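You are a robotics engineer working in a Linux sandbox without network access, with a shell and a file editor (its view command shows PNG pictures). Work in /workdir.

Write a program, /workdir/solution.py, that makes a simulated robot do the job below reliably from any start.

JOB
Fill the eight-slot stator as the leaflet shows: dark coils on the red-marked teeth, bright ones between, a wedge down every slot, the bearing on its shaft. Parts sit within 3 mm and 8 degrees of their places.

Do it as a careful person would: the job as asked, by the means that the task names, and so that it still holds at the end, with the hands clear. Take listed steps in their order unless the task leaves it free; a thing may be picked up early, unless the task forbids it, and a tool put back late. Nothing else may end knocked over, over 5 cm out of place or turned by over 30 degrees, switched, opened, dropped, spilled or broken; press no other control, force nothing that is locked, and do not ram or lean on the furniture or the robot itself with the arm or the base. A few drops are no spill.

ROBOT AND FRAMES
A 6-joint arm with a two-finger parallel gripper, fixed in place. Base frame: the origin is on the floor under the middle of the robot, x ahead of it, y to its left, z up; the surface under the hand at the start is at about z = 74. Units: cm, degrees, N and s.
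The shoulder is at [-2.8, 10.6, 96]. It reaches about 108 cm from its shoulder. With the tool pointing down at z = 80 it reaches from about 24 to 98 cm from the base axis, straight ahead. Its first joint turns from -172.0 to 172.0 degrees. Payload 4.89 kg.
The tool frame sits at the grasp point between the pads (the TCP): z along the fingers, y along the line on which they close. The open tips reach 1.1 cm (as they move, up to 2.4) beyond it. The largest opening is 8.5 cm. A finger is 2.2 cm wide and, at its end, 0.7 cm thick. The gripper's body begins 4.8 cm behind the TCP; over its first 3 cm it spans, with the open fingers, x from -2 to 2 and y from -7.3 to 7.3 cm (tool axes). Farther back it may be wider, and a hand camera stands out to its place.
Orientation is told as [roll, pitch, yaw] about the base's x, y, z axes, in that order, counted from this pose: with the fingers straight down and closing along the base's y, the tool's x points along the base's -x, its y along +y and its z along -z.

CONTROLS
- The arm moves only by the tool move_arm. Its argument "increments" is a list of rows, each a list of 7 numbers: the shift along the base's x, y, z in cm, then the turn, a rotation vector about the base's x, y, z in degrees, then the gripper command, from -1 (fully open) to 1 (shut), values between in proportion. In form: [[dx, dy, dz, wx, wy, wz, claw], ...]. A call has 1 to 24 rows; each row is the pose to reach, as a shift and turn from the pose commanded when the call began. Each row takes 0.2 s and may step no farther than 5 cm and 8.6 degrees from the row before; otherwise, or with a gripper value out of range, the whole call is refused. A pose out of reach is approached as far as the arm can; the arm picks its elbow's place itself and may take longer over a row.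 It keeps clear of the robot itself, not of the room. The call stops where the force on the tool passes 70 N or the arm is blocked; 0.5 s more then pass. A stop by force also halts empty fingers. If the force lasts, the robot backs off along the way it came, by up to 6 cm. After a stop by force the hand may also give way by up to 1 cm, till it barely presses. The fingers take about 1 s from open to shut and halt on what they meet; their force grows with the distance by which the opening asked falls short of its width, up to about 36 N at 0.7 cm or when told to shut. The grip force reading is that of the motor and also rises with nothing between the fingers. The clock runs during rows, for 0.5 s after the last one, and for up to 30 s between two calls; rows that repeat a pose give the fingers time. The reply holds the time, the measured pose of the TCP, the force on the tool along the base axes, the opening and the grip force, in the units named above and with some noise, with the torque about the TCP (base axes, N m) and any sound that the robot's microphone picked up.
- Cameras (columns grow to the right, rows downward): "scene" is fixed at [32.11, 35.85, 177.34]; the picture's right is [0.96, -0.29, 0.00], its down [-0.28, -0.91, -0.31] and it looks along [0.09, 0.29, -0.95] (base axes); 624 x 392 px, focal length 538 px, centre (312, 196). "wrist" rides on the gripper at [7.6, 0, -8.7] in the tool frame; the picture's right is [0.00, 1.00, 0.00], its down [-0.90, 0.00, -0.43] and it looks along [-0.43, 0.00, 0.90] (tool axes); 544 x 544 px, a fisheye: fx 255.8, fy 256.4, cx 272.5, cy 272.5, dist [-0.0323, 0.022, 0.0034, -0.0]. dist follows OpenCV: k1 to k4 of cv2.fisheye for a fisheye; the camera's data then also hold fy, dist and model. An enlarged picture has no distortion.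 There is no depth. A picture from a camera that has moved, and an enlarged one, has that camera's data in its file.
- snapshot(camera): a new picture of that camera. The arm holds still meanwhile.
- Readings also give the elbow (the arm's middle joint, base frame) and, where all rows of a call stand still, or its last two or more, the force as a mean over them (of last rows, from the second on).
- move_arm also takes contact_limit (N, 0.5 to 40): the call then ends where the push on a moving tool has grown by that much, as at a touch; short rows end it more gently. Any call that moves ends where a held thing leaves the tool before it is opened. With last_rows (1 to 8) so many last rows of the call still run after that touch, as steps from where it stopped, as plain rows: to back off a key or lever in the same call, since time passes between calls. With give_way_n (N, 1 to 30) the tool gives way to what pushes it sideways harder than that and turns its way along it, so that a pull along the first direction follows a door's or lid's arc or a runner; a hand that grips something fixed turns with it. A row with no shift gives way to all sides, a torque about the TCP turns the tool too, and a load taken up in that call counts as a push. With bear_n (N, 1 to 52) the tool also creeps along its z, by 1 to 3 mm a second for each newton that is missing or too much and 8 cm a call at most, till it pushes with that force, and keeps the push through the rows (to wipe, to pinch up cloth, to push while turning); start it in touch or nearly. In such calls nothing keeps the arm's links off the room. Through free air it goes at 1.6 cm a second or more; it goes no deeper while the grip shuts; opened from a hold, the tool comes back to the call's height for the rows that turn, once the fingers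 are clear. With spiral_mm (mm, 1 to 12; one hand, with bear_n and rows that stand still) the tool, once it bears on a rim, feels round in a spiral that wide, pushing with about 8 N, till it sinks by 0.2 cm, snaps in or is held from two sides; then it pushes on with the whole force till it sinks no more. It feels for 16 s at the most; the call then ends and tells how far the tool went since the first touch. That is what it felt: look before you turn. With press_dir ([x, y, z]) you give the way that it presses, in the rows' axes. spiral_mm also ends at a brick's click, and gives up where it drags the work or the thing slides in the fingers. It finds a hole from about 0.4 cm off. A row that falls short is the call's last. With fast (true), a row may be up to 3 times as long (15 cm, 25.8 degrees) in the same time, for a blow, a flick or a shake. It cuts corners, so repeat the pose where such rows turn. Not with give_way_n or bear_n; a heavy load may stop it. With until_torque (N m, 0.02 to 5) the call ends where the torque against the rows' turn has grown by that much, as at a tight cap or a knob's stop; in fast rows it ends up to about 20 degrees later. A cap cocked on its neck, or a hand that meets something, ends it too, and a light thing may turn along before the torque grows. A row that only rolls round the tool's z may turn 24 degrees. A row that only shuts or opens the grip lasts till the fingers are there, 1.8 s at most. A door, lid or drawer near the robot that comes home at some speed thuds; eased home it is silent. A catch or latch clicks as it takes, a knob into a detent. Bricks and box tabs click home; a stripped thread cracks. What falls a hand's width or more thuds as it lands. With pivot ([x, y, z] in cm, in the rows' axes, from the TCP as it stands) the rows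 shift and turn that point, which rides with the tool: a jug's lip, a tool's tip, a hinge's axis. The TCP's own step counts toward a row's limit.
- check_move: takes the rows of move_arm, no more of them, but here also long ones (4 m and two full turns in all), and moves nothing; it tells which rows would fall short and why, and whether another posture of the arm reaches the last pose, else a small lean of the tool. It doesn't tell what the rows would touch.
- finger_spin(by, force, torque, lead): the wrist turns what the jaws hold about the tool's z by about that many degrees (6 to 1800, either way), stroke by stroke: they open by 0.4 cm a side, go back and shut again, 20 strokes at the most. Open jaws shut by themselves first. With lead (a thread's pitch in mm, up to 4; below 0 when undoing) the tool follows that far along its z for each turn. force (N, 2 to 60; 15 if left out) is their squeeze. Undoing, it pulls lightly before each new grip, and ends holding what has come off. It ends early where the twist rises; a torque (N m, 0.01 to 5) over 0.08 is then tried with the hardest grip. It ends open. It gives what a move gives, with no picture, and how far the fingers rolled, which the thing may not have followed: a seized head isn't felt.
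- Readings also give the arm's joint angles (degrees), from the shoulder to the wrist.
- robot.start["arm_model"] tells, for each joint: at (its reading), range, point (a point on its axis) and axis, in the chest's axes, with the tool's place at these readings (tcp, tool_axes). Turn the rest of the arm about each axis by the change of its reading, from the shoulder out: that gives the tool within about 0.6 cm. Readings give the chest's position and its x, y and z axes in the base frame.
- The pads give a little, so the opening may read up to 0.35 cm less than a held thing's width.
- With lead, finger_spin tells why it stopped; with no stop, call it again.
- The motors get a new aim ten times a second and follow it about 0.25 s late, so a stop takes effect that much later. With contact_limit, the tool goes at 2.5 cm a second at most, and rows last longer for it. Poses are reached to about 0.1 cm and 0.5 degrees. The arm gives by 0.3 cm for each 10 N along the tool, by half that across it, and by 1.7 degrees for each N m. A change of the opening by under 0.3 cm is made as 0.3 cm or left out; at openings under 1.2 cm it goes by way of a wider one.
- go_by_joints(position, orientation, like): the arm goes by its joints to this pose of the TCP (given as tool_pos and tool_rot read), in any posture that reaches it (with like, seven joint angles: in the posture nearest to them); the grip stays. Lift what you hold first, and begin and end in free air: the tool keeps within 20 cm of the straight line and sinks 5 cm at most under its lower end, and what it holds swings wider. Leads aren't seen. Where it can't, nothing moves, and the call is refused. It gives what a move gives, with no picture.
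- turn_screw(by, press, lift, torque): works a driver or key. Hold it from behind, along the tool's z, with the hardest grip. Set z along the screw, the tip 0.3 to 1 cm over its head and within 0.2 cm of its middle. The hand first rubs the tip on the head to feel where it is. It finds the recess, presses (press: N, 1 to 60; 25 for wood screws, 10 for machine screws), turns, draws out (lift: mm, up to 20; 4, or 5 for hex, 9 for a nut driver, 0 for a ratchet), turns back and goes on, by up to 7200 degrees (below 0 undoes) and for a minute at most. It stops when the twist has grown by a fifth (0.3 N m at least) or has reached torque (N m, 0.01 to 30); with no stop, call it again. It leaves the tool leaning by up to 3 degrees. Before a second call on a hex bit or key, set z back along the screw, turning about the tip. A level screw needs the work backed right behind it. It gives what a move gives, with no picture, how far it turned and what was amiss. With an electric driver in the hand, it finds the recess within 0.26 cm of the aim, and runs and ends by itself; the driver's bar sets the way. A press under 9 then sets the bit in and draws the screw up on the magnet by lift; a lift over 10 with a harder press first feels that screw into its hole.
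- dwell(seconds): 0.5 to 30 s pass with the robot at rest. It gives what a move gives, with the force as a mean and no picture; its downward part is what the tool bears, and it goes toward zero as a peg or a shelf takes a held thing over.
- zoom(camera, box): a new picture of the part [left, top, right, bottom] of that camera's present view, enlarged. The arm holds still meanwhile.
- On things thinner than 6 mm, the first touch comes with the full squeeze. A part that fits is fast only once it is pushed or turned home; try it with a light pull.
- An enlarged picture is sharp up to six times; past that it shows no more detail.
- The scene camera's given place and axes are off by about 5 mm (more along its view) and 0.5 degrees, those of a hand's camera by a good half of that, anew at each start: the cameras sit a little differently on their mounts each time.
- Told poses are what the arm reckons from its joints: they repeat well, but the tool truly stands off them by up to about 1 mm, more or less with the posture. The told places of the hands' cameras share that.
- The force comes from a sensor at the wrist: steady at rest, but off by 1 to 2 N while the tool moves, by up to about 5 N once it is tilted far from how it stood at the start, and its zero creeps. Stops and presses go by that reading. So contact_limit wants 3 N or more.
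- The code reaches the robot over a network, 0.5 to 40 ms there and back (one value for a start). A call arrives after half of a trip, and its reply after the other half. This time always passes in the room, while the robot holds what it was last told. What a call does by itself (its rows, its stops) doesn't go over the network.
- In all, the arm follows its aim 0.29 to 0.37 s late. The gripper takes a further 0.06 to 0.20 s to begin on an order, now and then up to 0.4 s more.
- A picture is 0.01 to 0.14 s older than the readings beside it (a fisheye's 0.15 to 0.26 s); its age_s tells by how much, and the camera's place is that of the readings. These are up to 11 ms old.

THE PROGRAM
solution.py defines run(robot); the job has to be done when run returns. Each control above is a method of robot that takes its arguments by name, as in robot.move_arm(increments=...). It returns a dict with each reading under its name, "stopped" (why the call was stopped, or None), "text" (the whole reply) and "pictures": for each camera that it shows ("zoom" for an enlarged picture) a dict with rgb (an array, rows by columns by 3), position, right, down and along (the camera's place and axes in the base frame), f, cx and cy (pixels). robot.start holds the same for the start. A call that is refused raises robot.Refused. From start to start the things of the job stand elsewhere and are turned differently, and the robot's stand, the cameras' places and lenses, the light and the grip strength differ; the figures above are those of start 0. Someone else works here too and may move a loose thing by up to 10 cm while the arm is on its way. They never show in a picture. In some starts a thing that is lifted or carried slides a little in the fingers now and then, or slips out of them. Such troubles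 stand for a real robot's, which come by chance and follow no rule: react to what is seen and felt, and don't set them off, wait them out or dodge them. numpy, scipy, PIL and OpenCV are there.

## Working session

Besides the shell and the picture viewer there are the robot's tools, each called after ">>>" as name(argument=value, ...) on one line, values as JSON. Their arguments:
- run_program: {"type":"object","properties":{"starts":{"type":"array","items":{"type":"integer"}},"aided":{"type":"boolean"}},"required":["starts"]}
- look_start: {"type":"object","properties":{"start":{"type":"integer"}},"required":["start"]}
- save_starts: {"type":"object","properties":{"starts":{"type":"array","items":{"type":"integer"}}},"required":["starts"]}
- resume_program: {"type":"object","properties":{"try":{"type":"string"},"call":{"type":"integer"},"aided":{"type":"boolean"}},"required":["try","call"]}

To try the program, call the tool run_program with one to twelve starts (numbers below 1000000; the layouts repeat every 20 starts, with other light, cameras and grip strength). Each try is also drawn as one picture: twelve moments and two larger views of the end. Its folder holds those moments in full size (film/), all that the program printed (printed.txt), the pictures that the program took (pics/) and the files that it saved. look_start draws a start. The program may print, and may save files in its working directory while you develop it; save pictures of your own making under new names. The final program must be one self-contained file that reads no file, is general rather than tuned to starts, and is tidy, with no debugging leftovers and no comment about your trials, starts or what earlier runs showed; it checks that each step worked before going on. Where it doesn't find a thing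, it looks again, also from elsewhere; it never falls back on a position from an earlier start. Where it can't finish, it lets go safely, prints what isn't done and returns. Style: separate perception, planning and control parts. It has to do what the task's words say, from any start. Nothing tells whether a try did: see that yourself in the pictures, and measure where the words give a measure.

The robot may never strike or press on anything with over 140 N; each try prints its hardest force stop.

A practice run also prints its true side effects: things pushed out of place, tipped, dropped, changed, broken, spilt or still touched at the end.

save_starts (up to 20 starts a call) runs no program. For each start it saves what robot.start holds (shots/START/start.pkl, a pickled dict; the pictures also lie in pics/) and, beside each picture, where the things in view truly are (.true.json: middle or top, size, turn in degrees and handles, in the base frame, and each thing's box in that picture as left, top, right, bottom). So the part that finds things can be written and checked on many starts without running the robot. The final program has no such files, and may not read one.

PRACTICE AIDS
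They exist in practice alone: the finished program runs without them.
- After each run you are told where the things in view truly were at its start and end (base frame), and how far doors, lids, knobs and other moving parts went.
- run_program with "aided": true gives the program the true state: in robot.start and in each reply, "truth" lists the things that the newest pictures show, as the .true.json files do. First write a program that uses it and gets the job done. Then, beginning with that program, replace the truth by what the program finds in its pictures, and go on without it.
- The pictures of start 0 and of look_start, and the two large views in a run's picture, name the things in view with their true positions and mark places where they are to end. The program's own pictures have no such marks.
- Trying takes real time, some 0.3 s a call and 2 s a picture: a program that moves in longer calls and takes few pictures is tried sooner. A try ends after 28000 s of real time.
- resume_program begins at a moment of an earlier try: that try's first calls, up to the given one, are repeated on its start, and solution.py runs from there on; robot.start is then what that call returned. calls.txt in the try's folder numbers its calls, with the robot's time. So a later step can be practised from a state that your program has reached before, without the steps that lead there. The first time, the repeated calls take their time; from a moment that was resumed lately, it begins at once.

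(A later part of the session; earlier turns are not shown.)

```bash
cd /workdir; cat src/c_vision.py src/d_finding.py
```

```text
# ======================================================================================
# Perception: pictures, searching and fitting
# ======================================================================================

Fit = namedtuple('Fit', 'pose support')
Match = namedtuple('Match', 'edges pixel normal found')


class View:
    """A picture with the pose and lens of its camera (x right, y down, z along the sight)."""

    def __init__(self, rgb, pose, focal, centre, distortion=None):
        self.rgb, self.pose = rgb, pose
        self.focal, self.centre, self.distortion = np.array(focal), np.array(centre), distortion
        self.hand = None

    @classmethod
    def of(cls, picture):
        pose = np.eye(4)
        axes = np.column_stack([picture[key] for key in ('right', 'down', 'along')])
        pose[:3, :3] = Rotation.from_matrix(axes).as_matrix()
        pose[:3, 3] = picture['position']
        return cls(picture['rgb'], pose, (picture['f'], picture.get('fy', picture['f'])),
                   (picture['cx'], picture['cy']),
                   picture['dist'] if picture.get('model') == 'fisheye' else None)

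    def project(self, points, pose=None):
        pose = self.pose if pose is None else pose
        seen = (np.asarray(points, float) - place(pose)) @ pose[:3, :3]
        flat, depth = seen[..., :2], seen[..., 2:]
        if self.distortion is None:
            return self.centre + self.focal * flat / np.maximum(depth, 1e-3)
        angle = np.arctan2(np.linalg.norm(flat, axis=-1, keepdims=True), depth)
        bent = angle * (1 + sum(k * angle ** (2 * i + 2) for i, k in enumerate(self.distortion)))
        return self.centre + self.focal * bent * unit(flat)

    def shows(self, pixels, margin=0):
        size = np.array(self.rgb.shape[1::-1])
        return ((pixels >= margin) & (pixels <= size - 1 - margin)).all(-1)

    def colours(self, pixels):
        rows_columns = [pixels[..., 1], pixels[..., 0]]
        return np.stack([map_coordinates(self.rgb[..., c], rows_columns, np.float32, 1, 'nearest')
                         for c in range(3)], -1)

    def plan(self, centre, half, scale):
        """The picture redrawn as seen straight down, at `scale` pixels a cm at centre's height."""
        middle = round(half * scale)
        steps = np.arange(-middle, middle + 1) / scale
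        x, y = np.meshgrid(steps, -steps)
        pixels = self.project(np.dstack([x, y, 0 * x]) + centre).astype(np.float32)
        eye = place(self.pose)
        excess = self.focal[0] / np.linalg.norm(eye - centre) / scale
        source = cv2.GaussianBlur(self.rgb, (0, 0), 0.4 * excess) if excess > 1.5 else self.rgb
        rgb = cv2.remap(source, pixels, None, cv2.INTER_LINEAR)
        offset = (eye - centre)[:2] * (scale, -scale)
        return View(rgb, frame(*eye, roll=180), [scale * (eye[2] - centre[2])] * 2, middle + offset)

    def ground(self, pixels, z):
        """The points at height z that the pixels of an undistorted picture show."""
        flat = (np.asarray(pixels) - self.centre) / self.focal
        rays = np.concatenate([flat, np.ones_like(flat[..., :1])], -1) @ self.pose[:3, :3].T
        return place(self.pose) + rays * (z - self.pose[2, 3]) / rays[..., 2:]


def log_colour(rgb):
    return np.log(rgb.astype(np.float32) + 10)


def visible_edges(view, shape, pose, floor):
    """A thing's edges above the height `floor`, with their pixels and outward normals."""
    edges = shape.edges(apply(inverse(pose), place(view.pose)))
    edges = select(edges, apply(pose, edges.point)[:, 2] > floor)
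    pixel, ahead, out = (view.project(apply(pose, edges.point + 0.01 * step))
                         for step in (0, edges.tangent, edges.outward))
    normal = unit((ahead - pixel)[:, ::-1] * (1, -1))
    normal *= np.sign((normal * (out - pixel)).sum(1))[:, None]
    return edges, pixel, normal


def direction_weights(normal):
    """Weights that keep one long straight edge from outvoting the short ones across it."""
    alike = (normal @ normal.T) ** 8
    weights = alike.sum(1) ** -0.7
    return weights / max(weights.sum(), 1e-9)


def match_edges(view, shape, pose, reach, floor):
    """Looks for each edge within `reach` cm across its expected place."""
    edges, pixel, normal = visible_edges(view, shape, pose, floor)
    scale = view.focal[0] / np.linalg.norm(place(pose) - place(view.pose))
    span = max(reach * scale, 2.0) + 2.5
    inside = view.shows(pixel, span)
    edges, pixel, normal = select(edges, inside), pixel[inside], normal[inside]
    steps = np.arange(-round(2 * span), round(2 * span) + 1) / 2
    line = pixel[:, None] + steps[:, None] * normal[:, None]
    sideways = normal[:, None, ::-1] * (1, -1)
    profile = sum(view.colours(line + k * sideways) for k in (-1.5, 0, 1.5)) / 3
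    level = np.einsum('nsc,nc->ns', log_colour(profile), CHANNELS[edges.channel])
    drop = level[:, :-6] - level[:, 6:]
    drop = np.where(edges.channel[:, None] == CREASE, np.abs(drop), drop)
    steps, rows = steps[3:-3], np.arange(len(pixel))
    peak = (drop * (1 - 0.4 * (steps / span) ** 2)).argmax(1)
    found = (drop[rows, peak] > 0.1) & (peak > 0) & (peak < len(steps) - 1)
    change = np.linalg.norm(profile[:, 2:-4] - profile[:, 4:-2], axis=2)
    change *= np.abs(steps - steps[peak, None]) <= 2
    change = np.maximum(change - 0.5 * change.max(1, keepdims=True), 0)
    offset = (change @ steps) / (change.sum(1) + 1e-9)
    return Match(edges, pixel + offset[:, None] * normal, normal, found)


def misfit(view, match, pose, camera=None):
    """How many pixels each edge lies off the place where it was found."""
    pixel = view.project(apply(pose, match.edges.point), camera)
    return ((pixel - match.pixel) * match.normal).sum(1)


def support(view, shape, pose, floor=-np.inf, tolerance=0.04):
    """The share of a thing's edges that the picture bears out."""
    match = match_edges(view, shape, pose, 1.5 * tolerance, floor)
    if len(match.found) < 12:
        return 0.0
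    scale = view.focal[0] / np.linalg.norm(place(pose) - place(view.pose))
    close = np.abs(misfit(view, match, pose)) < max(tolerance * scale, 1.0)
    return float(direction_weights(match.normal) @ (match.found & close))


def tint(view, shape, pose, channel, floor=-np.inf):
    """The logarithms of red over green and of green over blue just inside some edges."""
    edges, _, _ = visible_edges(view, shape, pose, floor)
    edges = select(edges, edges.channel == channel)
    inside = view.project(apply(pose, edges.point - shape.inset * edges.outward))
    if not len(inside):
        return np.full(2, np.nan)
    return np.median(-np.diff(log_colour(view.colours(inside))), axis=0)


def fit(views, shape, guess, spread, floor=-np.inf, reaches=(0.3, 0.2, 0.12, 0.06, 0.04)):
    """Refines a pose; `spread` tells how far it may be off along and about its own axes."""
    spread = np.array(spread, float)
    step = np.zeros(6)
    probes = np.diag([1e-3, 1e-3, 1e-3, 1e-2, 1e-2, 1e-2])
    for reach in reaches:
        matches = [match_edges(view, shape, guess @ twist(step), reach, floor) for view in views]
        if sum(match.found.sum() for match in matches) < 8:
            return Fit(guess, 0.0)
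        shares = np.concatenate([direction_weights(m.normal) * m.found for m in matches])
        width = np.concatenate([
            np.full(len(m.found), max(0.6, 0.25 * reach * view.focal[0]
                                      / np.linalg.norm(place(guess) - place(view.pose))))
            for view, m in zip(views, matches)])

        def errors(at):
            pose = guess @ twist(at)
            return np.concatenate([misfit(v, m, pose) for v, m in zip(views, matches)])

        error = errors(step)
        slope = np.column_stack([(errors(step + p) - error) / p.max() for p in probes]) * spread
        scaled = start = step / spread
        for _ in range(6):
            left = error + slope @ (scaled - start)
            weighted = slope.T * (30 * shares / (width ** 2 + left ** 2))
            scaled = scaled - np.linalg.solve(weighted @ slope + np.eye(6), weighted @ left + scaled)
        step = scaled * spread
    pose = guess @ twist(step)
    return Fit(pose, float(np.mean([support(view, shape, pose, floor) for view in views])))


def edge_responses(rgb, channel):
    """For each of 16 directions, how clearly the channel falls that way near each pixel."""
    level = cv2.GaussianBlur(log_colour(rgb) @ CHANNELS[channel], (0, 0), 0.7)
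    gx, gy = (cv2.Sobel(level, -1, dx, 1 - dx) / 8 for dx in (1, 0))
    known = cv2.erode(rgb.max(2), np.ones((5, 5), np.uint8)) > 0
    responses = []
    for turn in np.arange(16) * np.pi / 8:
        c, s = np.float32(np.cos(turn)), np.float32(np.sin(turn))
        fall = -(c * gx + s * gy) - 1.2 * np.abs(c * gy - s * gx)
        response = np.clip(fall / 0.08, 0, 1) * known
        responses.append(0.5 * response + 0.5 * cv2.dilate(response, np.ones((3, 3), np.uint8)))
    return responses


def spot(view, shape, attitudes, centre, half, scale, floor=-np.inf, least=0.4, apart=1.5):
    """Searches a level square for a thing in any of the attitudes; the best places come first."""
    border = round(7 * scale)
    plan = view.plan(centre, half + 7, scale)
    size = plan.rgb.shape[0] - 2 * border
    tile = round(9 * scale) if shape.solids else size
    best = np.zeros((size, size), np.float32)
    which = np.zeros((size, size), int)
    responses = {}
    for top, left in itertools.product(range(0, size, tile), repeat=2):
        area = np.s_[top:top + tile, left:left + tile]
        rows, columns = best[area].shape
        if not plan.rgb[border:, border:][area].any():
            continue
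        middle = np.array([left + columns / 2, top + rows / 2]) + border
        for index, attitude in enumerate(attitudes):
            pose = shifted(attitude, plan.ground(middle, centre[2]))
            edges, pixel, normal = visible_edges(plan, shape, pose, floor)
            corner = np.rint(np.clip(pixel - middle, -border, border)).astype(int) + border
            way = np.rint(np.arctan2(normal[:, 1], normal[:, 0]) * 8 / np.pi).astype(int) % 16
            score = np.zeros((rows, columns), np.float32)
            for (x, y), channel, k, weight in zip(corner + (left, top), edges.channel, way,
                                                  direction_weights(normal)):
                if channel not in responses:
                    responses[channel] = edge_responses(plan.rgb, channel)
                score += np.float32(weight) * responses[channel][k][y:y + rows, x:x + columns]
            which[area][score > best[area]] = index
            np.maximum(best[area], score, out=best[area])
    window = np.ones((2 * round(apart * scale) + 1,) * 2, np.uint8)
    peaks = np.argwhere((best >= cv2.dilate(best, window)) & (best > least))
    found = [Fit(shifted(attitudes[which[y, x]], plan.ground((x + border, y + border), centre[2])),
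                 float(best[y, x])) for y, x in peaks]
    return sorted(found, key=lambda f: -f.support)



# ======================================================================================
# Perception: the stator and the parts
# ======================================================================================

# A stance is a way to lie: the direction in the part that points up, the turn after which it
# looks the same, and how far it may be tilted from that. `alike` are the part's symmetries.
Stance = namedtuple('Stance', 'up period play')
Kind = namedtuple('Kind', 'name shape half tints rests leans alike')
Part = namedtuple('Part', 'kind pose support')


def leaning_stances(wanted, count=80):
    """Stances spread evenly over the wanted upward directions."""
    z = 1 - (2 * np.arange(count) + 1) / count
    around = np.arange(count) * np.pi * (3 - np.sqrt(5))
    ups = np.c_[np.sqrt(1 - z * z) * np.cos(around), np.sqrt(1 - z * z) * np.sin(around), z]
    return [Stance(up, 360, 12.0) for up in ups if wanted(*up)]


def coil_kind(name, tape, tints):
    return Kind(name, coil_shape(tape), COIL_HALF, tints,
                [Stance(up, 180, 0.3) for up in np.eye(3)[[2, 0, 1]]],
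                leaning_stances(lambda x, y, z: x > -0.1 and z > -0.1),
                [frame(roll=roll, yaw=yaw) for roll in (0, 180) for yaw in (0, 180)])


# Tints: for a kind of edge, the ranges of log(red / green) and log(green / blue) inside it.
DARK_COIL = coil_kind('dark coil', RED_TAPE,
                      {COPPER: ((0.45, 1.6), (-0.1, 1.0)), RED_TAPE: ((0.65, 2.0), (-0.4, 0.6))})
BRIGHT_COIL = coil_kind('bright coil', WHITE,
                        {COPPER: ((0.25, 0.85), (0.3, 1.3)), WHITE: ((-0.2, 0.4), (-0.2, 0.5))})
WEDGE = Kind('wedge', wedge_shape(), WEDGE_HALF, {BAMBOO: ((-0.1, 0.35), (0.15, 0.8))},
             [Stance(UP, 180, 0.3), Stance((0, 1, 0), 360, 0.3)],
             leaning_stances(lambda x, y, z: y > -0.1), [frame(yaw=0), frame(yaw=180)])
BEARING = Kind('bearing', bearing_shape(), BEARING_HALF, {SEAL: ((-0.3, 0.3), (-0.3, 0.3))},
               [Stance(UP, 1, 4.0)], [Stance((0, side, 1), 360, 12.0) for side in (0.35, 0.8, 1.7)],
               [frame(yaw=yaw) for yaw in range(0, 360, 45)])
KINDS = (DARK_COIL, BRIGHT_COIL, WEDGE, BEARING)
STATOR = stator_shape()
LINERS = stator_shape(red_marks=False)


def best_of(fits):
    return max(fits, key=lambda found: found.support, default=None)


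def spot_stator(views):
    """The stator's rough pose from wide pictures, or None."""
    attitudes = [frame(yaw=yaw) for yaw in range(0, 45, 5)]
    centre = np.array([50.0, 30.0, TABLE_Z + STATOR_HEIGHT])
    return best_of(found for view in views
                   for found in spot(view, LINERS, attitudes, centre, 65, 4, least=0.5, apart=8))


def fit_stator(view, near):
    """The stator's pose in one close picture, with x along a red tooth, or None."""
    attitudes = [frame(yaw=yaw) for yaw in range(0, 90, 3)]
    rough = best_of(spot(view, STATOR, attitudes, near, 3.5, 8, least=0.3))
    if rough is None:
        return None
    found = best_of(fit([view], STATOR, rough.pose @ frame(yaw=yaw), (1, 1, 1, 2, 2, 3),
                        reaches=(0.5, 0.3, 0.2, 0.1, 0.05)) for yaw in (0, 45))
    return found if found.support > 0.5 else None


def calibrate(views, fits):
    """The stator's pose and the camera's offset on its mount that agree with all the views."""
    matches = [match_edges(view, STATOR, found.pose, 0.06, -np.inf)
               for view, found in zip(views, fits)]

    def errors(values):
        stator, offset = fits[0].pose @ twist(values[:6]), twist(values[6:])
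        slant = np.degrees(stator[2, :2]) / 0.05
        misfits = []
        for view, found, match in zip(views, fits, matches):
            quarters = round(heading((inverse(stator) @ found.pose)[:, 0]) / 90)
            pose = stator @ frame(yaw=90 * quarters)
            misfits.append(misfit(view, match, pose, view.pose @ offset)[match.found])
        return np.concatenate([*misfits, slant, values[6:]])

    values = least_squares(errors, np.zeros(12)).x
    solved = least_squares(errors, values, loss='soft_l1', f_scale=0.7)
    stator = fits[0].pose @ twist(solved.x[:6])
    level = frame(*place(stator), yaw=heading(stator[:, 0]))
    return level, twist(solved.x[6:]), float(np.median(np.abs(solved.fun)))


def find_leaflet(view, middle):
    """The foot of the leaflet near a point on the table: its frame, x away, and half its width."""
    scale = 2
    plan = view.plan(middle, 36, scale)
    red, _, blue = np.moveaxis(log_colour(plan.rgb), 2, 0)
    points = plan.ground(np.dstack(np.meshgrid(*map(np.arange, blue.shape))), middle[2]) - middle
    usual = np.median(blue[np.linalg.norm(points, axis=2) < 17])
    pale = (blue > usual + 0.5) & (red - blue < 0.33) & (np.linalg.norm(points, axis=2) > 11)
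    pale = cv2.morphologyEx(pale.astype(np.uint8), cv2.MORPH_CLOSE, np.ones((3, 3), np.uint8))
    count, labels, stats, _ = cv2.connectedComponentsWithStats(pale)
    areas = stats[1:, cv2.CC_STAT_AREA] / scale ** 2
    if count < 2 or areas.max() < 40:
        return None
    points = points[labels == 1 + areas.argmax()]
    foot = max((frame(yaw=yaw) for yaw in range(0, 360, 2)),
               key=lambda turn: (points @ turn[:3, 0]).min())
    away, along, _ = (points @ foot[:3, :3]).T
    return (shifted(foot, middle) @ frame(away.min(), (along.max() + along.min()) / 2),
            np.ptp(along) / 2 + 2)


def attitude_of(stance):
    attitude = np.eye(4)
    attitude[:3, :3] = Rotation.align_vectors([UP], [stance.up])[0].as_matrix()
    return attitude


def half_height(kind, pose):
    up = np.abs(pose[2, :3])
    if kind is BEARING:
        up = np.array([np.hypot(*up[:2]), 0.0, up[2]])
    return up @ kind.half


def foot_of(part):
    return place(part.pose) - half_height(part.kind, part.pose) * UP


def find_parts(views, kind, stances, foot, half, scale, least):
    """The parts resting near `foot` on which two views agree; the surest come first."""
    parts, shape = [], kind.shape
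    for stance in stances:
        attitude = attitude_of(stance)
        height = half_height(kind, attitude)
        standing = stance.play < 1 and height > 1.5
        floor = foot[2] + TRAY_TOP - TRAY_FLOOR if standing else -np.inf
        spread = np.r_[0.5, 0.5, 0.5, np.maximum(8 * np.abs(attitude[2, :3]), stance.play)]
        attitudes = [frame(yaw=yaw) @ attitude for yaw in range(0, stance.period, 10)]
        hints = spot(views[0], shape, attitudes, foot + height * UP, half, scale, floor)
        for hint in hints[:max(1, round(0.6 * half))]:
            if half > 5:
                hint = best_of(spot(views[0], shape, attitudes, place(hint.pose), 0.8, 16, floor, 0))
            sight = place(views[0].pose) - place(hint.pose)
            guess = max((shifted(hint.pose, sight / sight[2] * rise)
                         for rise in np.arange(-1.6, 1.9, 0.2)),
                        key=lambda pose: support(views[1], shape, pose, floor, 0.12))
            found = fit(views, shape, guess, spread, floor)
            if found.support >= least and tints_suit(views[0], kind, found.pose, floor):
                parts.append(Part(kind, *found))
    return distinct(parts)


def tints_suit(view, kind, pose, floor=-np.inf):
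    return all(low <= value <= high for channel, ranges in kind.tints.items()
               for value, (low, high) in zip(tint(view, kind.shape, pose, channel, floor), ranges))


def apart(thing, others, distance=2.0):
    return all(np.linalg.norm(place(thing.pose) - place(other.pose)) > distance for other in others)


def distinct(parts):
    """The parts without those that are only weaker readings of another."""
    kept = []
    for part in sorted(parts, key=lambda p: -p.support):
        if apart(part, kept):
            kept.append(part)
    return kept


def measure_part(views, hint):
    """The part near a hint from two close views, resting plainly or leaning, or None."""
    kind, foot = hint.kind, foot_of(hint)
    best = best_of(find_parts(views, kind, kind.rests, foot, 2.0, 16, 0.5))
    if best is None or best.support < 0.75:
        leaning = best_of(find_parts(views, kind, kind.leans, foot, 2.0, 12, 0.5))
        if leaning and (best is None or leaning.support > best.support + 0.1):
            best = leaning
    return best


def measure_hold(view, kind, hold):
    """How a part sits in the fingers, between which it can only slide and swing."""
    def refine(guess, slide, swing):
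        axes = np.abs(guess[:3, :3].T)
        spread = np.r_[axes @ (slide, 0.05, slide), axes @ (0.5, swing, 0.5)]
        return fit([view], kind.shape, view.hand @ guess, spread, reaches=(0.2, 0.12, 0.06, 0.04))

    sight = unit(place(hold) - place(inverse(view.hand) @ view.pose))
    across = np.cross(sight, (0, 1, 0))
    unmoved = shifted(hold, -place(hold))
    trials = [frame(*(place(hold) + side * across + depth * sight), pitch=swing) @ unmoved
              for side in np.arange(-1.4, 1.5, 0.2) for depth in (-0.4, 0.3, 1.0)
              for swing in range(-28, 29, 7)]
    trials.sort(key=lambda trial: -support(view, kind.shape, view.hand @ trial, tolerance=0.1))
    kept = refine(hold, 0.06, 4.0 if kind is BEARING else 1.5)
    moved = best_of(refine(trial, 0.4, 6.0) for trial in trials[:4])
    best = moved if moved.support > kept.support + 0.08 else kept
    note('holdfit', kept=Fit(inverse(view.hand) @ kept.pose, kept.support), moved=Fit(inverse(view.hand) @ moved.pose, moved.support))
    return inverse(view.hand) @ best.pose if best.support > 0.3 else hold


def measure_seating(view, seat):
    """How far the part on a seat stands out from it, or None if no such part is there."""
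    kind = seat.kind
    floor = seat.pose[2, 3] + {'wedge': 0.55, 'bearing': -1.0}.get(kind.name, 1.1)
    along = np.abs(seat.way @ seat.pose[:3, :3])
    spread = np.r_[0.04 + 0.3 * along, 1.0, 1.0, 3.0]
    sag = 0.0 if seat.way[2] else 0.1
    best = best_of(fit([view], kind.shape, shifted(seat.pose, out * seat.way - sag * UP), spread,
                       floor, reaches=(0.2, 0.12, 0.06, 0.04))
                   for out in np.arange(0, seat.mouth - 0.8 * (kind is not BEARING), 0.4))
    note('seating', seat=seat.name, kind=kind.name, at=seat.pose, off=inverse(seat.pose) @ best.pose, s=best.support)
    if best.support < 0.5 or not tints_suit(view, kind, best.pose, floor):
        return None
    return (place(best.pose) - place(seat.pose)) @ seat.way


class Eyes:
    """Takes pictures and keeps the hand camera's calibration."""

    def __init__(self, robot, hand):
        self.robot, self.hand = robot, hand
        self.first = [View.of(picture) for picture in robot.start['pictures'].values()]
        self.lens = View.of(robot.start['pictures']['wrist'])
        self.mount = inverse(hand.pose) @ self.lens.pose
        self.offset = np.eye(4)

    def own(self, picture):
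        view = View.of(picture)
        view.hand = view.pose @ inverse(self.mount)
        view.pose = view.pose @ self.offset
        return view

    def wide(self):
        return self.own(self.robot.snapshot(camera='wrist')['pictures']['wrist'])

    def scene(self):
        return View.of(self.robot.snapshot(camera='scene')['pictures']['scene'])

    def close(self, point, radius):
        """An enlarged picture of the surroundings of a point."""
        camera = self.hand.pose @ self.mount @ self.offset
        middle = self.lens.project(point, camera)
        half = self.lens.focal[0] * np.arctan2(radius, np.linalg.norm(point - place(camera)))
        size = self.lens.rgb.shape[0]
        middle = np.clip(middle, half, size - half)
        box = [int(round(edge)) for edge in np.r_[middle - half, middle + half]]
        return self.own(self.robot.zoom(camera='wrist', box=box)['pictures']['zoom'])
```

```bash
cd /workdir; cat src/e_planning.py
```

```text
# ======================================================================================
# Planning: reach and free room
# ======================================================================================

class Arm:
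    """The arm's kinematics, from the model that the robot gives."""

    MARGIN = 12.0       # degrees kept from each joint's limits

    def __init__(self, start):
        model = start['arm_model']
        chest = frame(*start['chest position'])
        chest[:3, :3] = np.transpose(start['chest axes'])
        limits = np.array(model['range'])
        used = limits[:, 1] > limits[:, 0]
        self.points = apply(chest, model['point'])[used]
        self.axes = unit(np.array(model['axis']) @ chest[:3, :3].T)[used]
        self.home = np.array(model['at'])[used]
        self.low, self.high = (limits[used] + (self.MARGIN, -self.MARGIN)).T
        self.tool = frame(*start['tool_pos'], *start['tool_rot'])
        self.base = self.points[0]

    def forward(self, joints):
        """The hand's pose and its derivatives by the joints."""
        turns = Rotation.from_rotvec(self.axes * (joints - self.home)[:, None], degrees=True)
        chain, axes, points = np.eye(4), [], []
        for turn, axis, point in zip(turns.as_matrix(), self.axes, self.points):
            axes.append(chain[:3, :3] @ axis)
            points.append(apply(chain, point))
            link = np.eye(4)
            link[:3, :3], link[:3, 3] = turn, point - turn @ point
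            chain = chain @ link
        pose = chain @ self.tool
        return pose, np.c_[np.radians(np.cross(axes, place(pose) - points)), axes].T

    def bearing_of(self, pose):
        return heading(place(pose) - self.base)

    def guess(self, pose):
        """Rough joint angles for a hand that points down."""
        joints = self.home.copy()
        swing = wrap(self.bearing_of(pose) - self.bearing_of(self.tool))
        joints[0] += swing
        joints[-1] = wrap(joints[-1] + swing - heading(pose[:, 1]) + heading(self.tool[:, 1]))
        return joints

    def solve(self, pose):
        """The joint angles for a pose in the arm's present posture, or None."""
        joints = self.guess(pose)
        for _ in range(18):
            now, slope = self.forward(joints)
            error = np.r_[place(pose) - place(now), untwist(pose @ inverse(now))[3:]]
            if np.abs(error).max() < 0.05:
                return np.r_[joints[:-1], wrap(joints[-1])]
            change = np.linalg.solve(slope.T @ slope + 1e-4 * np.eye(6), slope.T @ error)
            joints += change / max(1.0, np.abs(change).max() / 20)
        return None

    def reaches(self, pose):
        joints = self.solve(pose)
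        return joints is not None and bool(((joints > self.low) & (joints < self.high)).all())

    def drawn_in(self, pose):
        """The pose, drawn towards the base as far as it takes to reach it."""
        inward = unit((self.base - place(pose)) * (1, 1, 0))
        nearer = (shifted(pose, inward * pull) for pull in range(0, 24, 2))
        return next((near for near in nearer if self.reaches(near)), pose)

    def turn_between(self, start, goal):
        """The turn about the vertical that leads to `goal` within the wrist's range."""
        first, last = (self.guess(pose) if joints is None else joints
                       for pose, joints in ((p, self.solve(p)) for p in (start, goal)))
        change = last - first
        return change[0] - change[-1]


def tip_length(gap):
    """How far the finger tips reach beyond the TCP; they swing on links 5.6 cm long."""
    return np.sqrt(5.6 ** 2 - (gap / 2 - 0.66) ** 2) - 3.2


def tip_corners(gap):
    return np.array(mirrored([(PAD_HALF_WIDTH, gap / 2, -tip_length(gap))]))


@functools.lru_cache(maxsize=None)
def hand_outline(gap):
    """Points on the fingers, the gripper, the wrist and the hand camera."""
    inner, tip, links = gap / 2, -tip_length(gap), 6.2 + gap / 8
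    profile = np.array([(tip, PAD_HALF_WIDTH, inner, inner + 0.7),
                        (tip + 1.0, PAD_HALF_WIDTH, inner, inner + 0.7),
                        (tip + 1.1, PAD_HALF_WIDTH, inner, inner + 1.35),
                        (1.0, 1.4, inner, inner + 1.8), (3.0, 1.8, inner, inner + 2.6),
                        (4.8, 2.0, 0.0, links), (7.8, 3.8, 0.0, links),
                        (12.0, 4.0, 0.0, 4.0), (18.0, 5.0, 0.0, 5.0), (28.0, 6.5, 0.0, 6.5)])
    points = []
    for z in np.r_[tip + np.arange(0, 3.4, 0.55), np.arange(2, 9, 1.4), np.arange(10, 29, 3)]:
        wide, near, far = (np.interp(z, profile[:, 0], profile[:, k]) for k in (1, 2, 3))
        points += [(x, y, z) for x in (0.25 * wide, wide) for y in np.linspace(near, far, 3)]
    camera = itertools.product((-10.0, -7.6, -5.0), (-2.5, 0.0, 2.5), (8.0, 10.0, 12.0))
    return np.vstack([mirrored(points), list(camera)])


# A box whose upright edges are rounded by `radius`, which adds to its width.
Box = namedtuple('Box', 'pose half radius')


def distance_to(box, points):
    beyond = np.maximum(np.abs(apply(inverse(box.pose), points)) - box.half, 0)
    level = np.maximum(np.linalg.norm(beyond[:, :2], axis=1) - box.radius, 0)
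    return np.hypot(level, beyond[:, 2]).min()


class Room:
    """What the hand has to keep clear of."""

    SUNK = 0.45     # the tops of things on which parts lie count as this much lower

    def __init__(self, stator):
        self.middle = place(stator) - STATOR_HEIGHT * UP
        self.table = self.middle[2]
        foot = stator @ frame(z=-STATOR_HEIGHT)
        self.work = [Box(stator @ frame(z=-1.3), (0, 0, 1.9), TOOTH_TIP + 0.1),
                     Box(stator, (0, 0, SHAFT_TOP), 0.8)]
        self.fixed = [Box(foot, (3.3, 3.3, 7.0), 0.0),
                      Box(foot, (6.0, 6.0, TRAY_FLOOR - self.SUNK), 0.0)]
        self.leaflet = []
        self.parts = []
        self.touched = []

    def add_leaflet(self, foot, half_width):
        depth = 12.0
        pose = foot @ frame(pitch=LEAFLET_LEAN) @ frame(depth, 0, LEAFLET_HEIGHT / 2)
        self.leaflet = [Box(pose, (depth, half_width, LEAFLET_HEIGHT / 2), 0.0)]

    def add_tray(self, parts):
        """The tray that holds these parts upright."""
        points = np.float32([place(part.pose)[:2] for part in parts
                             if abs(foot_of(part)[2] - self.table - TRAY_FLOOR) < 0.5])
        if len(points) >= 4:
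            centre, size, yaw = cv2.minAreaRect(points)
            half = (*(np.array(size) / 2 + 3.0), TRAY_TOP - self.SUNK)
            self.fixed.append(Box(frame(*centre, self.table, yaw=yaw), half, 0.0))

    def add_touch(self, hand, gap):
        """Remembers that something stands under the finger tips."""
        self.touched += [Box(hand @ frame(0, side * (gap / 2 + 0.35), -tip_length(gap) - 1.0),
                             (0.6, 0.1, 1.0), 0.0) for side in (-1, 1)]

    def may_hold(self, part):
        """Whether a part can really be where it seems to be."""
        return (foot_of(part)[2] > self.table - 0.8
                and all(distance_to(box, [place(part.pose)]) > 0.3 for box in self.leaflet))

    def clearance(self, hand, gap, load=(), at_work=False):
        outline = hand_outline(round(gap, 1))
        points = apply(hand, np.vstack([outline, np.reshape(load, (-1, 3))]))
        boxes = self.fixed + self.leaflet + self.touched + ([] if at_work else self.work)
        boxes += [Box(part.pose, part.kind.half, 0.0) for part in self.parts]
        heights = points[:len(outline), 2] - self.table + np.where(outline[:, 2] < 0, self.SUNK, -0.5)
        return min(heights.min(), *(distance_to(box, points) for box in boxes))


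# ======================================================================================
# Planning: seats, grasps and routes
# ======================================================================================

# A part goes to its seat against the direction `way`; `mouth` cm out it may first touch, and
# `wait` leads from the seat to where it is held up for a last look. `outward` is radial.
Seat = namedtuple('Seat', 'name kind pose way mouth wait outward')
Grip = namedtuple('Grip', 'pose axis width')
Plan = namedtuple('Plan', 'grip hold seat goal')

SPARE = 1.2         # how much wider than a part the fingers open
LEANS = (0, -8, 8, -16, 16, -24, 24, -30, 30, -38, 38, -46, 46, -54, 54)


def seats_of(stator):
    seats = []
    for index in range(8):
        tooth = stator @ frame(yaw=45 * index)
        home = tooth @ frame(HUB_RADIUS + COIL_HALF[0], 0, -TOOTH_HEIGHT / 2)
        way = tooth[:3, 0]
        seats.append(Seat(f'tooth {index + 1}', BRIGHT_COIL if index % 2 else DARK_COIL, home,
                          way, TOOTH_TIP - HUB_RADIUS, 3.8 * way + 3.0 * UP, way))
        slot = tooth @ frame(yaw=22.5)
        home = slot @ frame(GROOVE_RADIUS, 0, WEDGE_HEAD - WEDGE_HALF[2], yaw=90)
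        seats.append(Seat(f'slot {index + 1}', WEDGE, home, UP, 3.0, 4.8 * UP, slot[:3, 0]))
    home = stator @ frame(z=SHAFT_SHOULDER + BEARING_HALF[2])
    return seats + [Seat('the shaft', BEARING, home, UP, SHAFT_TOP - SHAFT_SHOULDER, 5.8 * UP, 0 * UP)]


def table_seat(kind, pose):
    return Seat(None, kind, pose, UP, 0.0, 3.0 * UP, 0 * UP)


def hand_around(point, closing, lean, depth, width):
    """The hand's pose with `point` amid its pads, `depth` cm over their lowest corner."""
    pose = frame(*point)
    ahead = unit(np.cross(closing, UP))
    pose[:3, :3] = np.column_stack([ahead, closing, np.cross(ahead, closing)])
    slope, side = max(np.tan(np.radians(abs(lean))), 1e-6), 1 if lean >= 0 else -1
    chord = depth * slope, max(-depth / slope,
                               depth * slope - 2 * PAD_HALF_WIDTH / np.cos(np.radians(lean)))
    return (pose @ frame(-side * np.mean(chord), 0, -depth, pitch=lean)
            @ frame(-side * PAD_HALF_WIDTH, 0, tip_length(width)))


def grips_on(part):
    """The ways to grip a part: closing along one of its level axes and leaning about that."""
    kind, pose = part.kind, part.pose
    height = half_height(kind, pose)
    if kind is BEARING:
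        ways = [(1, (pose @ frame(yaw=yaw))[:3, 1]) for yaw in range(0, 360, 15)]
    else:
        ways = [(axis, side * pose[:3, axis]) for axis in range(3) for side in (-1, 1)]
    flattest = min(abs(closing[2]) for _, closing in ways)
    for axis, closing in ways:
        if abs(closing[2]) > flattest + 0.2:
            continue
        if kind is WEDGE:
            point, depth = apply(pose, (0, 0, 0 if axis == 2 else 1.15)), 0.45
        else:
            point, depth = place(pose) + 0.8 * (height > 2) * UP, 1.2
        above_foot = point[2] - foot_of(part)[2] - abs(closing[2]) * kind.half[axis]
        depth = max(0.1, min(depth, above_foot - min(0.2, 0.2 * height)))
        width = 2 * kind.half[axis]
        for lean in LEANS:
            yield Grip(hand_around(point, closing, lean, depth, width), axis, width)


def approach_to(grasp):
    """The poses from which the hand goes down to a grasp, and through which it leaves."""
    above = shifted(grasp, 1.5 * UP)
    return above @ frame(z=4.0), above


def seat_admits(seat, grip, hand):
    """Whether the fingers, gripping so, find room at the seat."""
    lean, outward = tilt(hand), hand[:3, 2] @ seat.outward
    if seat.name is None:
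        return lean < 48 and abs(hand[2, 1]) < 0.2
    if seat.kind is WEDGE and grip.axis == 0:
        return lean < 62 and outward > -0.1
    return grip.axis == 1 and lean < (17 if seat.way[2] else 31) and outward > -0.3


def entry_offsets(seat):
    """Where to try a part, one after the other, when it does not find its opening."""
    across = np.cross(UP, seat.outward)
    if seat.kind is BEARING:
        return [0 * UP, 0 * UP] + [0.15 * frame(yaw=yaw)[:3, 0] for yaw in range(0, 360, 60)]
    if seat.kind is WEDGE:
        return ([size * seat.outward for size in (0, 0.08, -0.08, 0.16, -0.16)]
                + [size * across for size in (0.3, -0.3)])
    return ([size * UP for size in (0, 0.12, -0.12, 0.25, -0.25)]
            + [size * across for size in (0.12, -0.12)])


def entry_depth(seat, home, width):
    """How far short of home the fingers can lead a part, and how far is enough to let go."""
    if seat.kind is BEARING:
        return -0.5, 3.0
    tips = apply(home, tip_corners(width)) - place(seat.pose)
    if seat.kind is WEDGE:
        return np.clip(1.7 - tips[:, 2].min(), 0.3, 1.2), 1.65
    return np.clip(-(tips @ seat.way).min(), 1.1, 1.6), 1.85


class Planner:
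    def __init__(self, arm, room, camera):
        self.arm, self.room, self.camera = arm, room, camera

    def free(self, pose, gap, margin, **options):
        return self.room.clearance(pose, gap, **options) > margin and self.arm.reaches(pose)

    def vantage(self, eye, yaw, gap):
        """A free pose that puts the hand camera at `eye` or over it, near the given yaw."""
        poses = [frame(*(eye + rise * UP), yaw=yaw + turn) @ frame(*-self.camera)
                 for turn in (0, 60, -60, 120, -120, 180) for rise in (0, 3, 6, 9)]
        fallback = shifted(poses[0], 18 * UP)
        return next((p for p in poses if self.free(p, gap, 2.0)), self.arm.drawn_in(fallback))

    def crossing(self, start, goal, height, turn, skirt):
        """Poses across at a height; with `skirt` they go round the stator rather than over it."""
        unturned = frame(yaw=-turn) @ goal
        first, last = (place(pose) - self.room.middle for pose in (start, goal))
        radii = np.linalg.norm(first[:2]), np.linalg.norm(last[:2])
        sweep = wrap(heading(last) - heading(first))
        poses = []
        for share in np.linspace(0, 1, 9):
            pose = frame(yaw=share * turn) @ blend(start, unturned, share)
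            offset = (1 - share) * first + share * last
            if skirt and min(radii) > 3 and 0 < share < 1:
                radius = max(9.5, np.linalg.norm(offset[:2]))
                offset = radius * frame(yaw=heading(first) + share * sweep)[:3, 0]
            pose[:3, 3] = *(self.room.middle + offset)[:2], height
            poses.append(self.arm.drawn_in(pose))
        return poses

    def route(self, start, goal, gap, load=()):
        """The lowest free way to a pose for the hand and what it holds."""
        def clear(poses, margin):
            return all(self.room.clearance(pose, gap, load) > margin
                       for a, b in zip(poses, poses[1:]) for pose in between(a, b, 2.0, 15.0))

        turn = self.arm.turn_between(start, goal)
        if separation(start, goal)[0] < 15 and abs(turn) < 45 and clear([start, goal], 1.5):
            return [goal]
        lowest = max(start[2, 3], goal[2, 3], self.room.table + 12)
        for height in np.arange(lowest, max(lowest + 1, self.room.table + 30), 3):
            poses = self.crossing(start, goal, height, turn, len(load) > 0)
            if clear(poses, 0.6 if len(load) else 1.5):
                break
        return poses + [goal]

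    def to_seats(self, part, seats):
        """The plainest way to take a part and bring it to one of the seats, or None."""
        options = []
        for grip in grips_on(part):
            hold = inverse(grip.pose) @ part.pose
            wrist = self.arm.guess(grip.pose)[-1]
            facing = abs(wrap(heading(grip.pose[:, 0]) - self.arm.bearing_of(grip.pose)))
            for (rank, seat), alike in itertools.product(enumerate(seats), part.kind.alike):
                hand = seat.pose @ alike @ inverse(hold)
                if seat_admits(seat, grip, hand):
                    cost = (10 * (tilt(grip.pose) + tilt(hand)) + facing + 60 * rank
                            + 0.5 * abs(self.arm.guess(hand)[-1] - wrist) + 400 * (grip.axis != 1)
                            + 500 * (hand[:3, 2] @ seat.outward < -0.05))
                    options.append((cost, Plan(grip, hold, seat, seat.pose @ alike)))
        takes = {}
        for _, plan in sorted(options, key=lambda option: option[0]):
            if id(plan.grip) not in takes:
                takes[id(plan.grip)] = self.can_take(plan.grip)
            if takes[id(plan.grip)] and self.can_bring(plan):
                return plan
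        return None

    def can_take(self, grip):
        ready, above = approach_to(grip.pose)
        poses = grip.pose, above, blend(above, ready, 0.5), ready
        gap = grip.width + SPARE
        return (all(self.free(pose, gap, 0.3) for pose in poses)
                and all(self.room.clearance(shifted(ready, rise * UP), gap) > 0.3
                        for rise in (2, 4, 6, 9)))

    def can_bring(self, plan):
        hand = plan.goal @ inverse(plan.hold)
        on_stator = plan.seat.name is not None
        return all(self.free(pose, plan.grip.width + SPARE, 1.0 if on_stator else 0.3,
                             at_work=on_stator) for pose in (hand, shifted(hand, plan.seat.wait)))

    def pushing_pose(self, seat, near):
        """The upright hand's pose, turned like `near`, when it has pushed a part home."""
        width = 2 * seat.kind.half[1]
        if seat.kind is WEDGE:
            point, depth, width = place(seat.pose) + WEDGE_HALF[2] * UP, 0.0, 0.0
        elif seat.kind is BEARING:
            point, depth = place(seat.pose), 0.4
        else:
            point, depth = place(seat.pose) + 1.05 * seat.way + 0.8 * UP, 1.2
        poses = [hand_around(point, (seat.pose @ alike)[:3, 1], 0, depth, width)
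                 for alike in seat.kind.alike]
        return min(poses, key=lambda pose: (separation(near, pose)[1] > 45
                                            and not self.arm.reaches(pose),
                                            separation(near, pose)[1]))

    def table_seats(self, kind, stance):
        """Places on the free table, on the robot's side of the stator."""
        def room_at(spot):
            return min([8.0] + [level_distance(place(p.pose), spot) for p in self.room.parts])

        attitude = attitude_of(stance)
        toward = heading(self.arm.base - self.room.middle)
        spot = max((apply(frame(*self.room.middle, yaw=toward + turn), (16, 0, 0))
                    for turn in (0, 25, -25)), key=room_at)
        middle = spot + half_height(kind, attitude) * UP
        return [table_seat(kind, frame(*middle, yaw=toward + yaw) @ attitude)
                for yaw in range(0, stance.period, 30)]

    def onward(self, part, seats):
        """A plan that brings a part to a seat or, failing that, stands a coil upright."""
        plan = self.to_seats(part, seats)
        if plan is None and part.kind.half is COIL_HALF:
            plan = self.to_seats(part, self.table_seats(part.kind, part.kind.rests[0]))
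        return plan

    def next_move(self, part, seats):
        """A plan that gets a part on, if need be by first laying it where there is room."""
        plan = self.onward(part, seats)
        if plan is None and any(self.can_take(grip) for grip in grips_on(part)):
            stances = part.kind.rests[part.kind is not BEARING:]
            handy = [seat for stance in stances for seat in self.table_seats(part.kind, stance)
                     if self.onward(Part(part.kind, seat.pose, 1.0), seats)]
            plan = self.to_seats(part, handy)
        return plan


def calibration_pose(arm, stator, camera, attitude):
    """A hand pose that shows the stator from above, with the given roll, pitch and turn."""
    roll, pitch, turn = attitude
    yaw = heading(stator - arm.base) + turn
    return arm.drawn_in(frame(*stator, roll, pitch, yaw) @ frame(*((-1.7, 0, 19.5) - camera)))
```

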